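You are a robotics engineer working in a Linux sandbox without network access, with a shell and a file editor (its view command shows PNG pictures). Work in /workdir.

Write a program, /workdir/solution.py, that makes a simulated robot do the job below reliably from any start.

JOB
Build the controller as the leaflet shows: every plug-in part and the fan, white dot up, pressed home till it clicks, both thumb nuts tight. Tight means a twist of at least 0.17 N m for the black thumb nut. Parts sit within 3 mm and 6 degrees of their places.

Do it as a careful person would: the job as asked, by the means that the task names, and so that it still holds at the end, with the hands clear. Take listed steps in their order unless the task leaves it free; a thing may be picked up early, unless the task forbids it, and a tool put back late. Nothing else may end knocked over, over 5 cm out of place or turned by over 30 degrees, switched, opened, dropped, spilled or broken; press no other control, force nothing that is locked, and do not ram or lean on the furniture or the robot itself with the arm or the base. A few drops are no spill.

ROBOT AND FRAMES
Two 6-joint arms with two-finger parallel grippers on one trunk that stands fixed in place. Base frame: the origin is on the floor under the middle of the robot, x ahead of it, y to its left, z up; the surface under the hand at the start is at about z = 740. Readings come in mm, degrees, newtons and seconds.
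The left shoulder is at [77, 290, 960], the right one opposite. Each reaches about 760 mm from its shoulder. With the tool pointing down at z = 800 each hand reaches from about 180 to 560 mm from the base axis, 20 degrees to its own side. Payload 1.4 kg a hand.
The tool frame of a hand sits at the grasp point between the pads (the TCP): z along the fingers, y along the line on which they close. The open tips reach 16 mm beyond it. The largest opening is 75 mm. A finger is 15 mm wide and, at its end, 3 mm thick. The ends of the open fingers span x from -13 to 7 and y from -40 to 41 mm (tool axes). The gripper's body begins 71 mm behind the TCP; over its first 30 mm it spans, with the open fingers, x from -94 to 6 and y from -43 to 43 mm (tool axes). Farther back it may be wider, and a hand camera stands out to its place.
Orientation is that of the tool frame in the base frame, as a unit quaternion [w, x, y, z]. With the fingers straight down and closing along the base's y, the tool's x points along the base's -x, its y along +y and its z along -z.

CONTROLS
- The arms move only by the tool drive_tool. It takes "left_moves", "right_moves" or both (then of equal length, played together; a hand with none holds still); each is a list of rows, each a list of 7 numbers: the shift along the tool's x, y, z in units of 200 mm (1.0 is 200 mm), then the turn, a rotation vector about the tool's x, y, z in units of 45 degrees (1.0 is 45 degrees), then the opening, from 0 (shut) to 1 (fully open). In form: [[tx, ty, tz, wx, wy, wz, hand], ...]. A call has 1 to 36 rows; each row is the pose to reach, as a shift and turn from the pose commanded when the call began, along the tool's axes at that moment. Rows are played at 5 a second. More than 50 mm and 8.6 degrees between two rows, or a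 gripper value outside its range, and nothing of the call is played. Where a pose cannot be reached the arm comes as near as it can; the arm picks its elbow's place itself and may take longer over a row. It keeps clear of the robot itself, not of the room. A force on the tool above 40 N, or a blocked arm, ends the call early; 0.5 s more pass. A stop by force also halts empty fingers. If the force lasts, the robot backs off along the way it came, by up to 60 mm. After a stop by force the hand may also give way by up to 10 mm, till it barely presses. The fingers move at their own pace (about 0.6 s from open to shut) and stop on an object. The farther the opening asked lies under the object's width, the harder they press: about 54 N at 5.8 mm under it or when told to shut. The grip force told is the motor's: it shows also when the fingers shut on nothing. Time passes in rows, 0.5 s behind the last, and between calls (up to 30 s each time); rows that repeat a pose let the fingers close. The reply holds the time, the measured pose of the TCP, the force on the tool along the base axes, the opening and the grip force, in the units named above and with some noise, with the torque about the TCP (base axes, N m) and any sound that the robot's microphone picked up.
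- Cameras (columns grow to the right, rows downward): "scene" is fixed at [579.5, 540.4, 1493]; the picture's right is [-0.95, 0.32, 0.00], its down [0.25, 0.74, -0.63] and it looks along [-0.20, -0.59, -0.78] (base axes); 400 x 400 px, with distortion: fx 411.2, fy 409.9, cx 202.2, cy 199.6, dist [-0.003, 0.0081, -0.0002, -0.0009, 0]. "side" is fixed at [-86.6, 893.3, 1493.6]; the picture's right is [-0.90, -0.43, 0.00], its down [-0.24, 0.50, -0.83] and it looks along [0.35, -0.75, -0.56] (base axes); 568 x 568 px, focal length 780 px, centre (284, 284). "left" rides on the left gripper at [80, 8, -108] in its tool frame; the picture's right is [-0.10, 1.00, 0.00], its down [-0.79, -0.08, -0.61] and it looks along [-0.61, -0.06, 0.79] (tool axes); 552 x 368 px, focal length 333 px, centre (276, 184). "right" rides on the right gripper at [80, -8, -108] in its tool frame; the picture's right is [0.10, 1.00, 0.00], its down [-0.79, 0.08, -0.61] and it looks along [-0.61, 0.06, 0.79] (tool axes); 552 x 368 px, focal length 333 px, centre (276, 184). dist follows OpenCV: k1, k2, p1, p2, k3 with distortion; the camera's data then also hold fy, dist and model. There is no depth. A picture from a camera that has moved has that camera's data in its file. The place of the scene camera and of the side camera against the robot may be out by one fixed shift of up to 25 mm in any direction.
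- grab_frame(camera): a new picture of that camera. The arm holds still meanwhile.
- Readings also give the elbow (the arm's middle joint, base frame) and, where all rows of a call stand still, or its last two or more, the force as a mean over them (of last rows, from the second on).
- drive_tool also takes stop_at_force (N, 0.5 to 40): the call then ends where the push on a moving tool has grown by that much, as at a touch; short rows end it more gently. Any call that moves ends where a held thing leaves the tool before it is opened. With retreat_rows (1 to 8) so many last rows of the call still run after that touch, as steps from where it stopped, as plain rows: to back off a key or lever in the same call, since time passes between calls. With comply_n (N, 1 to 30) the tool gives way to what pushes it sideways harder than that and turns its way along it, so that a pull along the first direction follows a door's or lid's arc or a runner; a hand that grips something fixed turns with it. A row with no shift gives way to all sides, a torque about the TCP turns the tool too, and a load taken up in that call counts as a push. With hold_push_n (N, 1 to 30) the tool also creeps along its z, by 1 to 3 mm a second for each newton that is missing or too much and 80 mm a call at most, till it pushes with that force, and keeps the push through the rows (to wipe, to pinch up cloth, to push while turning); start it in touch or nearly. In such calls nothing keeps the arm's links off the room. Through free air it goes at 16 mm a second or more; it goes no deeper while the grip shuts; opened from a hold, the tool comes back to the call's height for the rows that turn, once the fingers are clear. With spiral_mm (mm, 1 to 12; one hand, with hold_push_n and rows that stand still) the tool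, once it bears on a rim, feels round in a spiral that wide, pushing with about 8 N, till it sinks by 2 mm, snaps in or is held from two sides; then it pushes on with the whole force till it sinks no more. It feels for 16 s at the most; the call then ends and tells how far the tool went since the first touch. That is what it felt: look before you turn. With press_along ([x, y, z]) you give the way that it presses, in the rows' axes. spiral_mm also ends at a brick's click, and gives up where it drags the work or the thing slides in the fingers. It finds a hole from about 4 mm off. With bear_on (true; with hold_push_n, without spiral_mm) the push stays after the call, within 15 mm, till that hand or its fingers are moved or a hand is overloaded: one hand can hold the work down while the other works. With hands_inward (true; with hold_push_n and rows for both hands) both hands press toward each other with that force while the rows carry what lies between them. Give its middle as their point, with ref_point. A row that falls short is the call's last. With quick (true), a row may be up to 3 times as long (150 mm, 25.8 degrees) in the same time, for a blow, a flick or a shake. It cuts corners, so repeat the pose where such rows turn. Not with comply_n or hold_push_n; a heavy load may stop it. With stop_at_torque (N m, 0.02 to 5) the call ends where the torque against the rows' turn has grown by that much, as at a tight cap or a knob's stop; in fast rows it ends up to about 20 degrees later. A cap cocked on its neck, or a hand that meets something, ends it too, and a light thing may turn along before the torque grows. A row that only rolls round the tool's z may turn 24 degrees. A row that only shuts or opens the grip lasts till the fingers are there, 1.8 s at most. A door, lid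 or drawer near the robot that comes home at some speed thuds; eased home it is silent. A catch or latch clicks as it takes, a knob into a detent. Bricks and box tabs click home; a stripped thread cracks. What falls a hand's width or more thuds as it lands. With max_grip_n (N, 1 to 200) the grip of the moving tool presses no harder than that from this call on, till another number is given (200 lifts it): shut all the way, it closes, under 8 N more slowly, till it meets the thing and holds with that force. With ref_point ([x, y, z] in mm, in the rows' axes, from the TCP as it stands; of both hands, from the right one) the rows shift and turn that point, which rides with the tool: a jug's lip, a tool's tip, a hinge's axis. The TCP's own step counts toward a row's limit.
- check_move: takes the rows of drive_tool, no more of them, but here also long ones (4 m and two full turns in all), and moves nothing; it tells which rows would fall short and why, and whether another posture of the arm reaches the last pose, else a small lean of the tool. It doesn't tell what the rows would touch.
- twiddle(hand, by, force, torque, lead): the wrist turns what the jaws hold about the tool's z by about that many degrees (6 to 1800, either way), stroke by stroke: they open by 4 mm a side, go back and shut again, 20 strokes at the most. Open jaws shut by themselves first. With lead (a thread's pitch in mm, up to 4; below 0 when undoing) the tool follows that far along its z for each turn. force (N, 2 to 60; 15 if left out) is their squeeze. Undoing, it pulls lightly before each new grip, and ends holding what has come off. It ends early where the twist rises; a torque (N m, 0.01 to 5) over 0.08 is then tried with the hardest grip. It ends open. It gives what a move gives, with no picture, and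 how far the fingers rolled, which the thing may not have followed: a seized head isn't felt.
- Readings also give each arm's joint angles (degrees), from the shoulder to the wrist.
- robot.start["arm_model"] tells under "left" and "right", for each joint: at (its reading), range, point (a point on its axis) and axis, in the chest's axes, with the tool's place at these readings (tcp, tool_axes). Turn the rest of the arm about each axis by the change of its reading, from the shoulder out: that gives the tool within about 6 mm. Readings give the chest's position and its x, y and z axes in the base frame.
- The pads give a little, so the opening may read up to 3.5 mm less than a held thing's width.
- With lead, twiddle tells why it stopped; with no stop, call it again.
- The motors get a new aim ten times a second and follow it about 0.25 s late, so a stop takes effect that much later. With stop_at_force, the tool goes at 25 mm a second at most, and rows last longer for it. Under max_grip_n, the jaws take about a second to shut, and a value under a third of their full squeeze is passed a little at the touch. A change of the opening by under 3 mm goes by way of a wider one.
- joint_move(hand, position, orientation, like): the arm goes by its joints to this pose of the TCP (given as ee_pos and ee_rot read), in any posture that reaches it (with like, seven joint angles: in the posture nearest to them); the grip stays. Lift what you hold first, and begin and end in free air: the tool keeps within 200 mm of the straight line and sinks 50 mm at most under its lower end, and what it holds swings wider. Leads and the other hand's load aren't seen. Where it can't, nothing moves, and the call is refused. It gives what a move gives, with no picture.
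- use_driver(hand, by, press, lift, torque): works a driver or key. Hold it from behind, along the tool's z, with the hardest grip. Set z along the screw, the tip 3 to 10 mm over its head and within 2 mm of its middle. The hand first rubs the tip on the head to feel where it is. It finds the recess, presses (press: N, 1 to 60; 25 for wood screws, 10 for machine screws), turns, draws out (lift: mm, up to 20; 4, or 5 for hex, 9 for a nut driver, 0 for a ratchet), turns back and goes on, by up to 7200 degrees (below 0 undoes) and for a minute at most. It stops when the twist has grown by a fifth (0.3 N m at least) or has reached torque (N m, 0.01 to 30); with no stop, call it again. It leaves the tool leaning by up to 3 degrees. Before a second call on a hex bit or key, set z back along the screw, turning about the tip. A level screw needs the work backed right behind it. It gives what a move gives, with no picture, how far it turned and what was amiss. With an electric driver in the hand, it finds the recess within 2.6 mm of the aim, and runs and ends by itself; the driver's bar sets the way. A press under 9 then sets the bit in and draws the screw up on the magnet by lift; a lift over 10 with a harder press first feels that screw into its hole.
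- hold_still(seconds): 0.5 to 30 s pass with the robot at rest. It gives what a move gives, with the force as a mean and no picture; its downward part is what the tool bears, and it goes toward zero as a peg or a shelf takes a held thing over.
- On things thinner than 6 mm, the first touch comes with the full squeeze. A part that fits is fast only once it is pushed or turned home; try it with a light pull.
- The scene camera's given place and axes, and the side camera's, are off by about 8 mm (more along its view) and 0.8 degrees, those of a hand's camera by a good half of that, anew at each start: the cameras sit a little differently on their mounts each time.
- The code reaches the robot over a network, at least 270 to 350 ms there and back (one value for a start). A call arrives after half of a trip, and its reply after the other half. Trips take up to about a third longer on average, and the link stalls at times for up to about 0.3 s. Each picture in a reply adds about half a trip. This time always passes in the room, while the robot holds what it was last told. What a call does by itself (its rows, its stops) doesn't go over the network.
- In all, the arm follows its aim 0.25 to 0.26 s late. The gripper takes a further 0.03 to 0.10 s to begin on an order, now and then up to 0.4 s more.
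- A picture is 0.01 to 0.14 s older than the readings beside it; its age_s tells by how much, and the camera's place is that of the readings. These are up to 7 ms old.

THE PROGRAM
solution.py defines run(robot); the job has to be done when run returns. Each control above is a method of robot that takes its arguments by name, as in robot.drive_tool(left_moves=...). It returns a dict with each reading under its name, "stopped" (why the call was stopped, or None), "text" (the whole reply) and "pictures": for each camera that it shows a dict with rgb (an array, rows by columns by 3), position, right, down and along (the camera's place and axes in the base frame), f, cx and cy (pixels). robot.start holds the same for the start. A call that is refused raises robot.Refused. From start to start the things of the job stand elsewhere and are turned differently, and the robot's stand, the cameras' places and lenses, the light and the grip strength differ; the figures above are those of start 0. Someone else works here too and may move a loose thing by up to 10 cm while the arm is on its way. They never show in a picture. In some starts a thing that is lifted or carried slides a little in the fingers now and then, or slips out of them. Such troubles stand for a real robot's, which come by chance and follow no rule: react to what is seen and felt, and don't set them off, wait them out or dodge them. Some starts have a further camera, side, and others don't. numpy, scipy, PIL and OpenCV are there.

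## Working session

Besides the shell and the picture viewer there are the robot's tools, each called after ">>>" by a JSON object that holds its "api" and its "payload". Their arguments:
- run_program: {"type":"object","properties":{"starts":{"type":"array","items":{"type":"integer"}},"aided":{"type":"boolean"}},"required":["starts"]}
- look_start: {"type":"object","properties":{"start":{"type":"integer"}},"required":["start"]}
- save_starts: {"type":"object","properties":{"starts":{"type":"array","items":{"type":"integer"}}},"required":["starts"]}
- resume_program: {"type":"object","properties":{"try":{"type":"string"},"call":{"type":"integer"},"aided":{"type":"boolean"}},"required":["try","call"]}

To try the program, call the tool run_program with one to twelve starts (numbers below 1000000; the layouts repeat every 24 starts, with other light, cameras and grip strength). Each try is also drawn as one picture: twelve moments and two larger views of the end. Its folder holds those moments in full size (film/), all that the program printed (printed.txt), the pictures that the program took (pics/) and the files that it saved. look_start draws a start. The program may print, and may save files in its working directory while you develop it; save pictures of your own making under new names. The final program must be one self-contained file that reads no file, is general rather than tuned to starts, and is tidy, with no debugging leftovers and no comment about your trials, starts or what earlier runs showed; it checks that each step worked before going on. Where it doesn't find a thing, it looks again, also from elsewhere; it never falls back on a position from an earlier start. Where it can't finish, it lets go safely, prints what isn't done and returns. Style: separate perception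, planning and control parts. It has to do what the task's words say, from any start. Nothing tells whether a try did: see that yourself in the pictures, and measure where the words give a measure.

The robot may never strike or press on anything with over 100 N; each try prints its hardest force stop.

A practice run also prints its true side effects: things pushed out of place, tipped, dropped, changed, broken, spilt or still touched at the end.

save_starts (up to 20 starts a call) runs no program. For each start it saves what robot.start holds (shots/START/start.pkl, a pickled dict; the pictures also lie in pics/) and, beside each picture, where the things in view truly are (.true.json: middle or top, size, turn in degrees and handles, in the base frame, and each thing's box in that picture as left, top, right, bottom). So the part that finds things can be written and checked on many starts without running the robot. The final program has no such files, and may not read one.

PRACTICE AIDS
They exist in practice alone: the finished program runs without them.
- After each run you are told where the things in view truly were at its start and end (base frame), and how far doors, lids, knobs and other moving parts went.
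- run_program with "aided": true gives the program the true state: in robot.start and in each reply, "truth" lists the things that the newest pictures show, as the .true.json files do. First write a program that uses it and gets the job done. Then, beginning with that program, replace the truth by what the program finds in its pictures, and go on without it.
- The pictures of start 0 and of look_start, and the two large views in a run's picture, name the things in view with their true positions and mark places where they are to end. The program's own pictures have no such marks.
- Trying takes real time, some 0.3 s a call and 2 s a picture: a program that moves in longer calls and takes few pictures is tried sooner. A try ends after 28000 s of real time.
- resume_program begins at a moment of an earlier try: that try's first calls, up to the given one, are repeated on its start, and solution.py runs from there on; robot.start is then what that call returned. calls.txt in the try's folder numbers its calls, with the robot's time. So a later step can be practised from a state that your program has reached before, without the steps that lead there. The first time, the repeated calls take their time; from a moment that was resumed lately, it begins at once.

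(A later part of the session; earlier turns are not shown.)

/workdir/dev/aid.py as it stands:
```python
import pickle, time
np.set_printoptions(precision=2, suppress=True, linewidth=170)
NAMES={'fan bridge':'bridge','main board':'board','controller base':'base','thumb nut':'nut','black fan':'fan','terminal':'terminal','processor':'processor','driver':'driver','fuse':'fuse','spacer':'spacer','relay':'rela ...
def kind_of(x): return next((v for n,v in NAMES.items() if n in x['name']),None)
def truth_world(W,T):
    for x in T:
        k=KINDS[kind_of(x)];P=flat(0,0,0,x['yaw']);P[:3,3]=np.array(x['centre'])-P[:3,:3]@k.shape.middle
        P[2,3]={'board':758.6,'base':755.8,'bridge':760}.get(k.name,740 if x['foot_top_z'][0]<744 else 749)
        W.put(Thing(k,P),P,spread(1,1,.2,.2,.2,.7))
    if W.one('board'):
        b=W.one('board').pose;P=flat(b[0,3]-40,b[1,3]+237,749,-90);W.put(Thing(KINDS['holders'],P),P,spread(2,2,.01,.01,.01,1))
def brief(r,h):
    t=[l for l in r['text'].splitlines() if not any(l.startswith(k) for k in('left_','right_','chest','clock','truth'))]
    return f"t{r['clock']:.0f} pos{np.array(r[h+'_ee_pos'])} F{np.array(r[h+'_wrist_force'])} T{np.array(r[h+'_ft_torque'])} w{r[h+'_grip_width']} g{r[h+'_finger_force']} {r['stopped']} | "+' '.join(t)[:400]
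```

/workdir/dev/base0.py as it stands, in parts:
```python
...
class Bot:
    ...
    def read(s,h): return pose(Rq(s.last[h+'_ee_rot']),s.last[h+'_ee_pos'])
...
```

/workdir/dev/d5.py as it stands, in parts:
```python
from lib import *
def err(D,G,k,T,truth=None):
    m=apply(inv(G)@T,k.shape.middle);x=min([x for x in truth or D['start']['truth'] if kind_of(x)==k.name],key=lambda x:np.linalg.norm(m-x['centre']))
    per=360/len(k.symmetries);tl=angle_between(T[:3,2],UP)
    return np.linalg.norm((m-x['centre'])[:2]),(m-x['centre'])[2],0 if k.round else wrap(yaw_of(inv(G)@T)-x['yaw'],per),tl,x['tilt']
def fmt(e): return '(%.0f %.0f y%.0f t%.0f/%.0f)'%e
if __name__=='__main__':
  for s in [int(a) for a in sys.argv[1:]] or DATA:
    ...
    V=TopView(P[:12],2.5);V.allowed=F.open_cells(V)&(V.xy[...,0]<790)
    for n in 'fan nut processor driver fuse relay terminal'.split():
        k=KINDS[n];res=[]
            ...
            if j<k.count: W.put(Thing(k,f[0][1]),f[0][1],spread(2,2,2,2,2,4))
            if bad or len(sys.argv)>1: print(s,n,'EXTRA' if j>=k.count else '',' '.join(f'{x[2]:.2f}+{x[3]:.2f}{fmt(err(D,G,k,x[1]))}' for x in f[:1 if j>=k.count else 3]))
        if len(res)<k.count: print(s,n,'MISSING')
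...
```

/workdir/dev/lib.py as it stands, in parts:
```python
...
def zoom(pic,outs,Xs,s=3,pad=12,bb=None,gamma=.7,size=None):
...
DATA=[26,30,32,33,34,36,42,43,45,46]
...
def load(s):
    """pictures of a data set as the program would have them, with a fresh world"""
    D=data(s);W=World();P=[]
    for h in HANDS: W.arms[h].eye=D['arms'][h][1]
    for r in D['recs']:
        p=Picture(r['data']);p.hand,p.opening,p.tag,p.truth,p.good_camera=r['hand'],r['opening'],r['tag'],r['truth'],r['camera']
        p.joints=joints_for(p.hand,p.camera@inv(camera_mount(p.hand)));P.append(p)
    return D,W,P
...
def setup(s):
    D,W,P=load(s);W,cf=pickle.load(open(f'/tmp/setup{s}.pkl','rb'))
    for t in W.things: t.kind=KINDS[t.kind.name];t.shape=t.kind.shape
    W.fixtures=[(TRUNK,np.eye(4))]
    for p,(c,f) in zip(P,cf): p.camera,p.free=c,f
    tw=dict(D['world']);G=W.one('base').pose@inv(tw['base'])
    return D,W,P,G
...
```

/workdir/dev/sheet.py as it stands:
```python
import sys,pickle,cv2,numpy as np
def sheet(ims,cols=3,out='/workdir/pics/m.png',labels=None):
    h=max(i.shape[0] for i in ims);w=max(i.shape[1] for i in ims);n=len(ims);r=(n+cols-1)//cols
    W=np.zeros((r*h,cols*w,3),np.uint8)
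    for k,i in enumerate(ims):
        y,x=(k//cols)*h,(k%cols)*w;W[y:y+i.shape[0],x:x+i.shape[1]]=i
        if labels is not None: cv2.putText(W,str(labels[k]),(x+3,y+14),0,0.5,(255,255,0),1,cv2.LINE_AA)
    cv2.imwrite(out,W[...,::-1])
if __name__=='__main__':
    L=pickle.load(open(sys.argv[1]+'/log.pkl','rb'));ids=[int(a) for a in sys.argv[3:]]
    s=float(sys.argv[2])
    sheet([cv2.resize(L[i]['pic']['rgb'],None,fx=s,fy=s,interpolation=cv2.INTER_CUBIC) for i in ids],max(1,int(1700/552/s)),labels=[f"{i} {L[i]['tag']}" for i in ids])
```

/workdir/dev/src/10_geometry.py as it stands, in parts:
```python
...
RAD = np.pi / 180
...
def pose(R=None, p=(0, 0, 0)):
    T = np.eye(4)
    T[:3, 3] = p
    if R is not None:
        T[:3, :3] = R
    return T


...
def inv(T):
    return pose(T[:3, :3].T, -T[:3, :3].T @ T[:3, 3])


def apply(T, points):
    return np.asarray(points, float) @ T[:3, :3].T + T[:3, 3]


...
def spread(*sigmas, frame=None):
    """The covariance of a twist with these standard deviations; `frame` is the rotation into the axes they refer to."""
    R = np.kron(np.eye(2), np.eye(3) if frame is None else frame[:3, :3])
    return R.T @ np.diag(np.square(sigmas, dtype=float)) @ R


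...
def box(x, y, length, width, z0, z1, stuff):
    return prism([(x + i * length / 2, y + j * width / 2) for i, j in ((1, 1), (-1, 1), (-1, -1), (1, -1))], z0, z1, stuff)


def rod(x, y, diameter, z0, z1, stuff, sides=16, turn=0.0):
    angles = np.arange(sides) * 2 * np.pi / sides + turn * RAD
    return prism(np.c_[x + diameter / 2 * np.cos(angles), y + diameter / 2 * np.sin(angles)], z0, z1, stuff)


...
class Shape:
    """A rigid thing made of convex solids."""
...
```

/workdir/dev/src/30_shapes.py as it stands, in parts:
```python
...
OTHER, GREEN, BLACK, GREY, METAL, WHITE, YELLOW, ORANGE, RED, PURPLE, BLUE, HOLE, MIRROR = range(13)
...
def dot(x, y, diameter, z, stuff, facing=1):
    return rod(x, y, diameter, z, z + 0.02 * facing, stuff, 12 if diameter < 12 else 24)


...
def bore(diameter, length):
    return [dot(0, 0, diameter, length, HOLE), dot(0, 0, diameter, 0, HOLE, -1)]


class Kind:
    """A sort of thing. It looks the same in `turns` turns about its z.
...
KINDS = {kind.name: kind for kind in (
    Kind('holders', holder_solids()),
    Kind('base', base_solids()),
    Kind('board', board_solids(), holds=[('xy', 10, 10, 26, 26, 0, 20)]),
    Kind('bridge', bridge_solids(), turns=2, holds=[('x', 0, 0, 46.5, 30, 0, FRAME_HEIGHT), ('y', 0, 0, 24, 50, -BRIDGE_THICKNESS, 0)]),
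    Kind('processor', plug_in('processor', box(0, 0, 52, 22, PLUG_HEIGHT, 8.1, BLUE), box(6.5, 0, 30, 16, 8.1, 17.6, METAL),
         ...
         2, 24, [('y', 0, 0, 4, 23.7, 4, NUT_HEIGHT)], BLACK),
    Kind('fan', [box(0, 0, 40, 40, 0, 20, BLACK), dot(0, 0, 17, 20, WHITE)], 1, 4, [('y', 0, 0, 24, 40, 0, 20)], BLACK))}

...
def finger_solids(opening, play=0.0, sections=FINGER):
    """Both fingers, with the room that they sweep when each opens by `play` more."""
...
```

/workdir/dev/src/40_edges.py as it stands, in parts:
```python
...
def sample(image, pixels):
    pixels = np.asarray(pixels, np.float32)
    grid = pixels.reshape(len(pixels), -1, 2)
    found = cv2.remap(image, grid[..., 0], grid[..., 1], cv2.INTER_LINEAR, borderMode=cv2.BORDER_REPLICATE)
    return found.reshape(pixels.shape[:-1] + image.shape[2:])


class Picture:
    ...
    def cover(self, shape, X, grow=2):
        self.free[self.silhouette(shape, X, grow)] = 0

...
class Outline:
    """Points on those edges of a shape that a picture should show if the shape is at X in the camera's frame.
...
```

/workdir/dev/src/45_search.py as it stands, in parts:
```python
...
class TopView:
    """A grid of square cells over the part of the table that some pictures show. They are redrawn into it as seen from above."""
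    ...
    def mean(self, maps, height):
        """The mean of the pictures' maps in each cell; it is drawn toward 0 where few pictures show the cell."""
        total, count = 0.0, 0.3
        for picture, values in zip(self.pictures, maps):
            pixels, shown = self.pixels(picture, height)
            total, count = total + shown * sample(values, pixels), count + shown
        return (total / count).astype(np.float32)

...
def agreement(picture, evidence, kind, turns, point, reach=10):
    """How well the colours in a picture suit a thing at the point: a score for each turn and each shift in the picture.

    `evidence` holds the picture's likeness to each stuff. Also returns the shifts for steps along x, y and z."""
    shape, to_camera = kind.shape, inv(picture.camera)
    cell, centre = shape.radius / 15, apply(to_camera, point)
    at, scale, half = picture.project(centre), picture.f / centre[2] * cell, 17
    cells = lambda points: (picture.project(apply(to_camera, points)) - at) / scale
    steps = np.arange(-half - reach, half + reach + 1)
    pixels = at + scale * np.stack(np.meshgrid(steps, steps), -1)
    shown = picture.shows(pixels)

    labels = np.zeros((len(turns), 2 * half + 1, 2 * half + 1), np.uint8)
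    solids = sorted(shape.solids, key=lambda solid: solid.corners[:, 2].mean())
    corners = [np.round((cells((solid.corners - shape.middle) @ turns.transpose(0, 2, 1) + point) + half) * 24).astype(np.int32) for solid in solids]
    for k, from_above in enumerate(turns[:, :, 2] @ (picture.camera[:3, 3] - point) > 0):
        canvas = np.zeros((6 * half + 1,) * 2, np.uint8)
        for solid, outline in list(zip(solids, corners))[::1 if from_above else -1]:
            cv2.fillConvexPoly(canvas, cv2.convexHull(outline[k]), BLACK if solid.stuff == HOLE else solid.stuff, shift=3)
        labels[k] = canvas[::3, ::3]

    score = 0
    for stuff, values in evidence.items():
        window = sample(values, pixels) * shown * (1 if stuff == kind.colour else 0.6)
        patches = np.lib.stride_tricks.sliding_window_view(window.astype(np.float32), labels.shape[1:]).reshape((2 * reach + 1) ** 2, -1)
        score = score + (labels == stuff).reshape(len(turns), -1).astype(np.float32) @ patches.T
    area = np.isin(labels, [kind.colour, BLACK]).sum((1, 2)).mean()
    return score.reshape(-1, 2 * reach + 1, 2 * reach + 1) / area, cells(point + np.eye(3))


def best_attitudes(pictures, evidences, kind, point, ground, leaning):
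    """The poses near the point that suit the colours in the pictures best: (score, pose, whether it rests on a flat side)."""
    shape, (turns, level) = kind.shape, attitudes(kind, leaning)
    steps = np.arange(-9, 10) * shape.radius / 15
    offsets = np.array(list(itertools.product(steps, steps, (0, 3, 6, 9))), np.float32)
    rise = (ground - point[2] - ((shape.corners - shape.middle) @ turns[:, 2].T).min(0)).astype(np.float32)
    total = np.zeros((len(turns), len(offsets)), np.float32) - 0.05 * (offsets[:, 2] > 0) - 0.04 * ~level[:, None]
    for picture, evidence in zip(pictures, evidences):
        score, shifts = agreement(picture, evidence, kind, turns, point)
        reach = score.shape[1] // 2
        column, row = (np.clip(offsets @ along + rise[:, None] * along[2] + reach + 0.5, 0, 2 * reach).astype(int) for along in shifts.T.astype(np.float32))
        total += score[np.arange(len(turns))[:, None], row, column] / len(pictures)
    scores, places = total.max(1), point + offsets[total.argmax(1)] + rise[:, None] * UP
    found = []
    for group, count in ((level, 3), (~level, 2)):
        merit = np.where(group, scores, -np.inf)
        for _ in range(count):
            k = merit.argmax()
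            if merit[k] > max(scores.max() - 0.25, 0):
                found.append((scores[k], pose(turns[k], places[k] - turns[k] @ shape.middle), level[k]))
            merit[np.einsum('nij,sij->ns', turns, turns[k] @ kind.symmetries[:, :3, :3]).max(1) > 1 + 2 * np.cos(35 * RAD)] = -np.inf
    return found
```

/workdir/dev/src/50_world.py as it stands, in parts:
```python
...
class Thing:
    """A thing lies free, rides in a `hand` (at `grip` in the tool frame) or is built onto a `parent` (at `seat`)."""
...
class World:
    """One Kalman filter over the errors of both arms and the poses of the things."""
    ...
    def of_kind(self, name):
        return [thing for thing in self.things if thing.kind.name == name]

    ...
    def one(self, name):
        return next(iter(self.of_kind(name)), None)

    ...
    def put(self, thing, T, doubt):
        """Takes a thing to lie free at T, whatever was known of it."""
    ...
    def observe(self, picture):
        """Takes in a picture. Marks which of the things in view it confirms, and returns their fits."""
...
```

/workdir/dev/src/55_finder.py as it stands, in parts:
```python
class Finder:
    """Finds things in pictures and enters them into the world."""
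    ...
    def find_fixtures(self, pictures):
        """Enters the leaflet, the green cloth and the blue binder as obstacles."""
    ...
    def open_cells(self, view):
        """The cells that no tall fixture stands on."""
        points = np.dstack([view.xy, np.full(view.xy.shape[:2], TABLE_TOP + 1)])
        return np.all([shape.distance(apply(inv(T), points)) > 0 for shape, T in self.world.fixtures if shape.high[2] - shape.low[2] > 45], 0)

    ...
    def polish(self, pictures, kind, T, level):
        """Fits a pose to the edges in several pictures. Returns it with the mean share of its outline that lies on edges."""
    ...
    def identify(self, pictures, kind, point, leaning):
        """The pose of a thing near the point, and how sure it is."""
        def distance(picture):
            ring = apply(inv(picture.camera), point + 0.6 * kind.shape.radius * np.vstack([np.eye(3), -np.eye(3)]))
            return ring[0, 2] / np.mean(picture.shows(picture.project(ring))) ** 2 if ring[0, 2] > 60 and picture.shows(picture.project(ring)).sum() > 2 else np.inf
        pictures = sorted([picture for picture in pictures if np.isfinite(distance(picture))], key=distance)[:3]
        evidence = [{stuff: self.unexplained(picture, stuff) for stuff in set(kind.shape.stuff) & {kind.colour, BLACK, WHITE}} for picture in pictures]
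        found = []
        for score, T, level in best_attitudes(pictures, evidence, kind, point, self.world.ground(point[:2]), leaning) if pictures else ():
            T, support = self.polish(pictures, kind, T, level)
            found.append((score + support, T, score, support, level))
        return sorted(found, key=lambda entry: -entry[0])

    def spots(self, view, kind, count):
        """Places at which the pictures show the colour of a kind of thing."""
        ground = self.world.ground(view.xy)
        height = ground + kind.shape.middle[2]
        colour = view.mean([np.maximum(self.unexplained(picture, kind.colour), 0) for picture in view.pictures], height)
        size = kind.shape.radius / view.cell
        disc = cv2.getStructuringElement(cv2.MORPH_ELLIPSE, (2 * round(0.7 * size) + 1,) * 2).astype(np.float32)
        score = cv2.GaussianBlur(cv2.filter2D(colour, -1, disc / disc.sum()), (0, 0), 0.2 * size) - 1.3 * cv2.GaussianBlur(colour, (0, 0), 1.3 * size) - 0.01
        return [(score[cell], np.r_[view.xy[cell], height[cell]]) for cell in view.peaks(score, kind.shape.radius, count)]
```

View /workdir/pics/m.png

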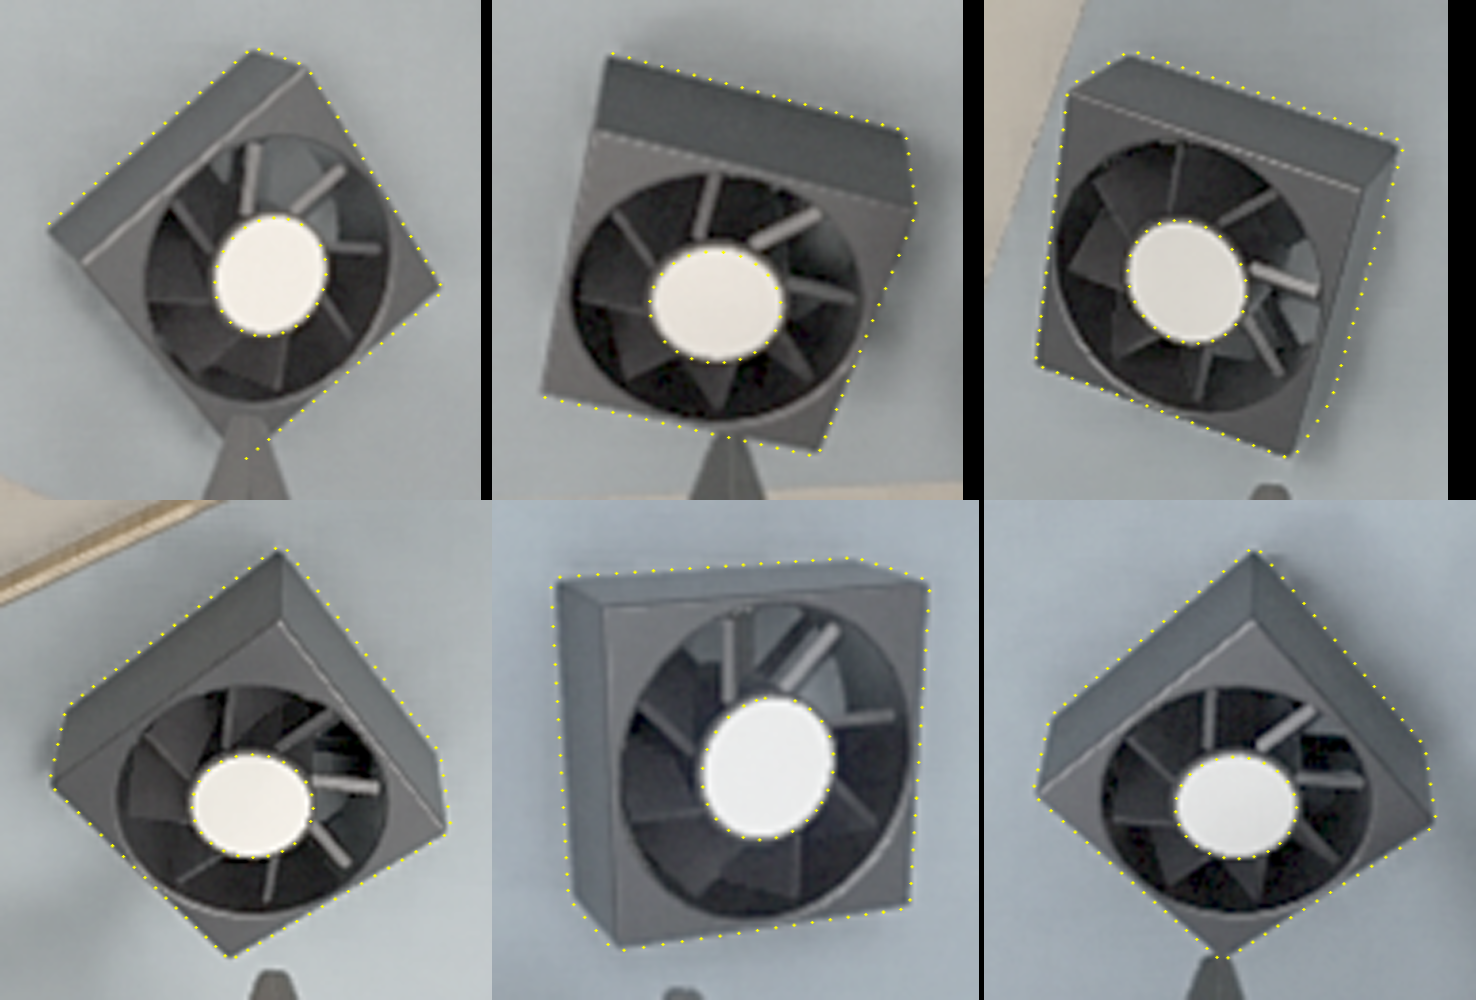

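```bash
cd /workdir/dev; python3 - <<'E'
p='/workdir/dev/src/30_shapes.py';s=open(p).read()
s=s.replace("[box(0, 0, 40, 40, 0, 20, BLACK), dot(0, 0, 17, 20, WHITE)], 1, 4, [('y', 0, 0, 24, 40, 0, 20)]","[box(0, 0, 39.4, 39.4, 0, 19.5, BLACK), dot(0, 0, 16.8, 19.5, WHITE)], 1, 4, [('y', 0, 0, 24, 39.6, 0, 19.5)]")
open(p,'w').write(s)
p='/workdir/dev/src/45_search.py';s=open(p).read()
s=s.replace("""        window = sample(values, pixels) * shown * (1 if stuff == kind.colour else 0.6)
""","""        window = np.maximum(sample(values, pixels), -0.3 if stuff == BLUE else -1) * shown * (1 if stuff == kind.colour else 0.6)
""")
s=s.replace("    area = np.isin(labels, [kind.colour, BLACK]).sum((1, 2)).mean()\n","    area = (labels == kind.colour).sum((1, 2)).mean()\n")
s=s.replace("if merit[k] > max(scores.max() - 0.25, 0):","if merit[k] > max(scores.max() - 0.3, -0.05):")
open(p,'w').write(s)
p='/workdir/dev/src/55_finder.py';s=open(p).read()
s=s.replace("(0, 0), 1.3 * size) - 0.01","(0, 0), 1.3 * size) - 0.004")
s=s.replace("found.append((score + support, T, score, support, level))","found.append((min(score, 0.9) * 0.7 + support, T, score, support, level))")
open(p,'w').write(s)
E
cat > d6.py <<'E'
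from lib import *
exec(open('/workdir/dev/d5.py').read().split("if __name__")[0].replace('from lib import *',''))
for s in [int(a) for a in sys.argv[1:]] or DATA:
    D,W,P,G=setup(s);F=Finder(W);F.find_fixtures(P[:12]);t=time.time()
    V=TopView(P[:12],2.5);V.allowed=F.open_cells(V)&(V.xy[...,0]<790)
    for n in 'fan nut processor driver fuse relay terminal'.split():
        k=KINDS[n];res=[f for f in [F.identify(P[:12],k,q,False) for sc,q in F.spots(V,k,k.count+1)] if f]
        res.sort(key=lambda f:-f[0][0])
        for f in res[:k.count]: W.put(Thing(k,f[0][1]),f[0][1],spread(2,2,2,2,2,4))
        if len(res)<k.count: print(s,n,'MISSING')
        if n=='processor': print(s,n,[' '.join(f'{x[2]:.2f}+{x[3]:.2f}{fmt(err(D,G,k,x[1]))}' for x in f[:2]) for f in res])
    pickle.dump((W,[(p.camera,p.free) for p in P[:12]]),open(f'/tmp/found{s}.pkl','wb'))
    t=time.time();cnt=0
    for a,b in zip(P[12::2],P[13::2]):
        k=KINDS[a.tag[0]]
        if k.name=='spacer' or not W.of_kind(k.name): continue
        G=W.one('base').pose@inv(dict(D['world'])['base'])
        th=min(W.of_kind(k.name),key=lambda t:np.linalg.norm(t.middle-apply(G,a.tag[1])));W.things.remove(th)
        for p in(a,b): W.observe(p)
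        G=W.one('base').pose@inv(dict(D['world'])['base'])
        f=F.identify([a,b],k,th.middle,True);cnt+=1
        if not f: print(s,k.name,'NONE');continue
        W.put(th,f[0][1],spread(1,1,1,1,1,2));e=err(D,G,k,f[0][1],b.truth);bad=e[0]>3 or abs(e[1])>2 or abs(e[3]-e[4])>4 or (abs(e[2])>4 and e[4]<10) or f[0][3]<.6
        same=lambda x:np.einsum('ij,sij->s',x[1][:3,:3],f[0][1][:3,:3]@k.symmetries[:,:3,:3]).max()>1+2*np.cos(12*RAD)
        close=any(x[0]>f[0][0]-.08 and not same(x) for x in f[1:])
        if bad or close or e[4]>5: print(s,k.name,'BAD' if bad else '',' '.join(f'{x[2]:.2f}+{x[3]:.2f}{"L" if x[4] else ""}{fmt(err(D,G,k,x[1],b.truth))}' for x in f[:3]))
    print(s,'time',round((time.time()-t)/cnt,1))
E
cd ..; python3 dev/d6.py 26 30 32 33 34 > /tmp/a.txt & cd /workdir; python3 dev/d6.py 36 42 43 45 46 > /tmp/b.txt; wait; cat /tmp/a.txt /tmp/b.txt
```

```text
26 processor ['0.38+0.42(3 1 y14 t0/20) 0.30+0.32(7 3 y-166 t0/20)']
26 processor BAD 0.34+0.50(2 4 y-1 t19/20) 0.35+0.24L(13 -7 y1 t0/20) 0.30+0.24(4 -6 y-178 t20/20)
26 time 1.2
30 processor ['0.17+0.81(2 3 y0 t0/0) 0.05+0.33(19 17 y-100 t92/0)']
30 terminal BAD 0.63+0.83(2 3 y-0 t5/0) 0.64+0.71L(2 4 y-1 t0/0) 0.55+0.65L(5 6 y-41 t91/0)
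30 fan  0.97+0.89L(1 -0 y0 t0/0) 0.79+0.90L(1 -0 y0 t179/0) 0.79+0.87(1 0 y0 t1/0)
30 terminal  0.63+0.92L(2 0 y1 t87/90) 0.59+0.93(2 0 y1 t86/90) 0.59+0.84L(7 0 y0 t92/90)
30 processor BAD 0.57+0.58L(1 1 y-0 t0/0) 0.41+0.37(3 6 y-1 t24/0)
30 driver NONE
30 time 0.8
32 processor ['0.61+0.86(1 0 y-0 t0/0) 0.40+0.59(12 -0 y180 t0/0)']
32 nut BAD 1.01+0.95(1 2 y0 t1/0) 1.04+0.90L(1 2 y0 t0/0) 1.01+0.77(1 6 y0 t176/0)
32 fan  1.03+0.91L(1 -0 y-0 t1/0) 0.91+0.89(1 0 y-0 t1/0) 0.84+0.92L(1 -0 y-0 t180/0)
32 driver BAD 0.60+0.51L(2 0 y0 t179/180) 0.67+0.44(1 1 y-1 t169/180) 0.66+0.41(1 1 y21 t166/180)
32 fuse BAD 1.16+0.62L(1 -1 y-0 t85/90) 1.12+0.55(1 0 y-1 t81/90) 0.97+0.43(1 2 y1 t112/90)
32 time 0.9
33 processor ['0.50+0.75(1 0 y1 t1/3) 0.41+0.45(3 0 y174 t1/3)']
33 nut BAD 1.01+0.96(2 2 y0 t0/0) 1.04+0.96L(2 2 y0 t0/0) 0.98+0.72L(2 6 y0 t180/0)
33 terminal NONE
33 relay BAD 0.68+0.57L(3 -2 y3 t1/0) 0.65+0.39L(6 0 y20 t83/0) 0.70+0.36L(3 1 y89 t0/0)
33 fuse BAD 0.66+0.76L(1 -3 y-1 t1/0) 0.57+0.81(1 -3 y-1 t2/0) 0.49+0.47(2 1 y15 t25/0)
33 time 1.0
34 processor ['0.57+0.83(0 1 y0 t0/0)']
34 nut BAD 1.03+0.95(2 3 y0 t0/0) 1.07+0.92L(2 2 y0 t0/0) 1.01+0.77L(2 6 y0 t180/0)
34 driver BAD -0.05+0.09(26 -1 y37 t55/0)
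34 terminal  0.78+0.74L(2 2 y0 t90/90) 0.80+0.66L(2 2 y-29 t87/90) 0.78+0.67(2 2 y3 t85/90)
34 time 0.8
36 processor ['0.33+0.81(1 1 y-0 t1/0) 0.11+0.51(1 -0 y-180 t0/0)', '0.19+0.79(1 3 y-0 t1/0) 0.04+0.53(13 -0 y180 t0/0)']
36 fan NONE
36 driver  0.83+0.69L(1 -2 y15 t92/95) 0.66+0.58(1 -1 y6 t97/95) 0.74+0.43(1 -2 y-56 t86/95)
36 fuse BAD 1.00+0.78(1 -1 y-1 t7/0) 0.90+0.70(0 -1 y-4 t33/0) 1.00+0.64L(2 -2 y-4 t1/0)
36 time 0.8
42 processor ['0.22+0.85(3 -1 y-0 t1/0) 0.05+0.33(25 -1 y176 t0/0)']
42 nut BAD 0.05+0.34L(4 1 y0 t97/0) 0.03+0.35L(9 4 y0 t90/0) -0.01+0.34(4 3 y0 t71/0)
42 fuse BAD -0.05+0.26(4 1 y15 t53/0)
42 driver  0.69+0.80L(0 -1 y-1 t180/180) 0.52+0.75(0 -1 y-0 t177/180) 0.51+0.66(1 -0 y-1 t180/180)
42 terminal  0.94+0.85(2 -1 y-0 t90/90) 0.97+0.85L(2 -1 y-0 t91/90) 0.89+0.53(1 1 y52 t80/90)
42 time 1.0
43 processor MISSING
43 processor []
43 fan  1.01+0.90L(1 -0 y0 t1/0) 0.83+0.94L(1 0 y-0 t179/0) 0.83+0.88(1 1 y-0 t1/0)
43 fuse BAD 0.63+0.84(2 -2 y0 t3/0) 0.75+0.75L(2 -2 y1 t1/0) 0.48+0.52(1 -1 y18 t24/0)
43 time 0.8
45 processor ['0.12+0.88(1 -1 y-0 t1/0) -0.00+0.59(1 -2 y179 t0/0)']
45 fan  1.04+0.94L(1 -0 y0 t0/0) 0.89+0.93(1 0 y0 t0/0) 0.85+0.95L(1 -0 y0 t180/0)
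45 terminal  0.91+0.86(1 -1 y1 t45/46) 0.89+0.70(5 -0 y-2 t57/46) 0.81+0.51L(7 -0 y3 t97/46)
45 processor BAD 0.62+0.58L(0 -1 y-1 t1/0) 0.43+0.56(1 -0 y-1 t4/0) 0.37+0.36L(15 1 y179 t1/0)
45 driver  0.59+0.81L(1 -1 y-0 t179/180) 0.49+0.62(2 -1 y1 t163/180) 0.45+0.48(1 0 y-1 t165/180)
45 time 1.0
46 processor ['0.63+0.82(0 -1 y-1 t0/0) 0.47+0.55(1 -1 y179 t0/0)']
46 fan  0.90+0.82(1 -0 y0 t13/13) 0.84+0.43L(2 -3 y-3 t3/13) 0.71+0.43L(2 -3 y-4 t179/13)
46 processor BAD 0.54+0.54L(0 -1 y-1 t1/0) 0.46+0.54(0 -1 y-1 t1/0) 0.34+0.36L(2 -1 y180 t0/0)
46 time 1.1
```

```bash
cd /workdir; cat > dev/d0.py <<'E'
from lib import *
S=[]
for s in DATA[:8]:
    D,W,P=load(s)
    for a,b in zip(P[12::2],P[13::2]):
        if a.tag[0]=='nut':
            T=min([T for n,T in D['world'] if n=='nut'],key=lambda T:np.linalg.norm(T[:3,3]-a.tag[1])).copy();T[2,3]=740 if T[2,3]<745 else 749
            for p in(a,b): p.camera=p.good_camera;p.cover(Shape(finger_solids(0)),inv(W.arms[p.hand].eye))
            S.append((a,b,T))
F=Finder(World())
for d,z0,z1 in((24.5,4,14),(25,4,14),(24,4,14),(24.5,5,14),(24.5,6,14),(25,6,14),(24.5,5,15),(24,3,14)):
    k=Kind('nut',[rod(0,0,d,z0,z1,BLACK,12,15),rod(0,0,14,0,z0,BLACK,12,15),*bore(6.4,z1)],2,24)
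    r=[(lambda T2,sup:(T2[2,3]-T[2,3],sup))(*F.polish([a,b],k,T,True)) for a,b,T in S];print(d,z0,z1,np.median(r,0),np.std(r,0))
ims=[]
for a,b,T in S[:6]:
    for p in(a,b):
        X=inv(p.camera)@T;o=Outline(p,KINDS['nut'].shape,X,spacing=4);ims.append(zoom(p,[o],[X],size=(400,400),gamma=.5,pad=6))
sheet(ims,4)
E
rm -f pics/m.png; python3 dev/d0.py
```

```text
24.5 4 14 [0.46 0.87] [0.24 0.03]
25 4 14 [-0.31  0.86] [0.28 0.03]
24 4 14 [1.2 0.8] [0.34 0.05]
24.5 5 14 [0.64 0.8 ] [0.23 0.04]
24.5 6 14 [0.57 0.7 ] [0.33 0.03]
25 6 14 [0.17 0.76] [0.16 0.02]
24.5 5 15 [-0.3   0.87] [0.29 0.03]
24 3 14 [0.85 0.85] [0.32 0.04]
```

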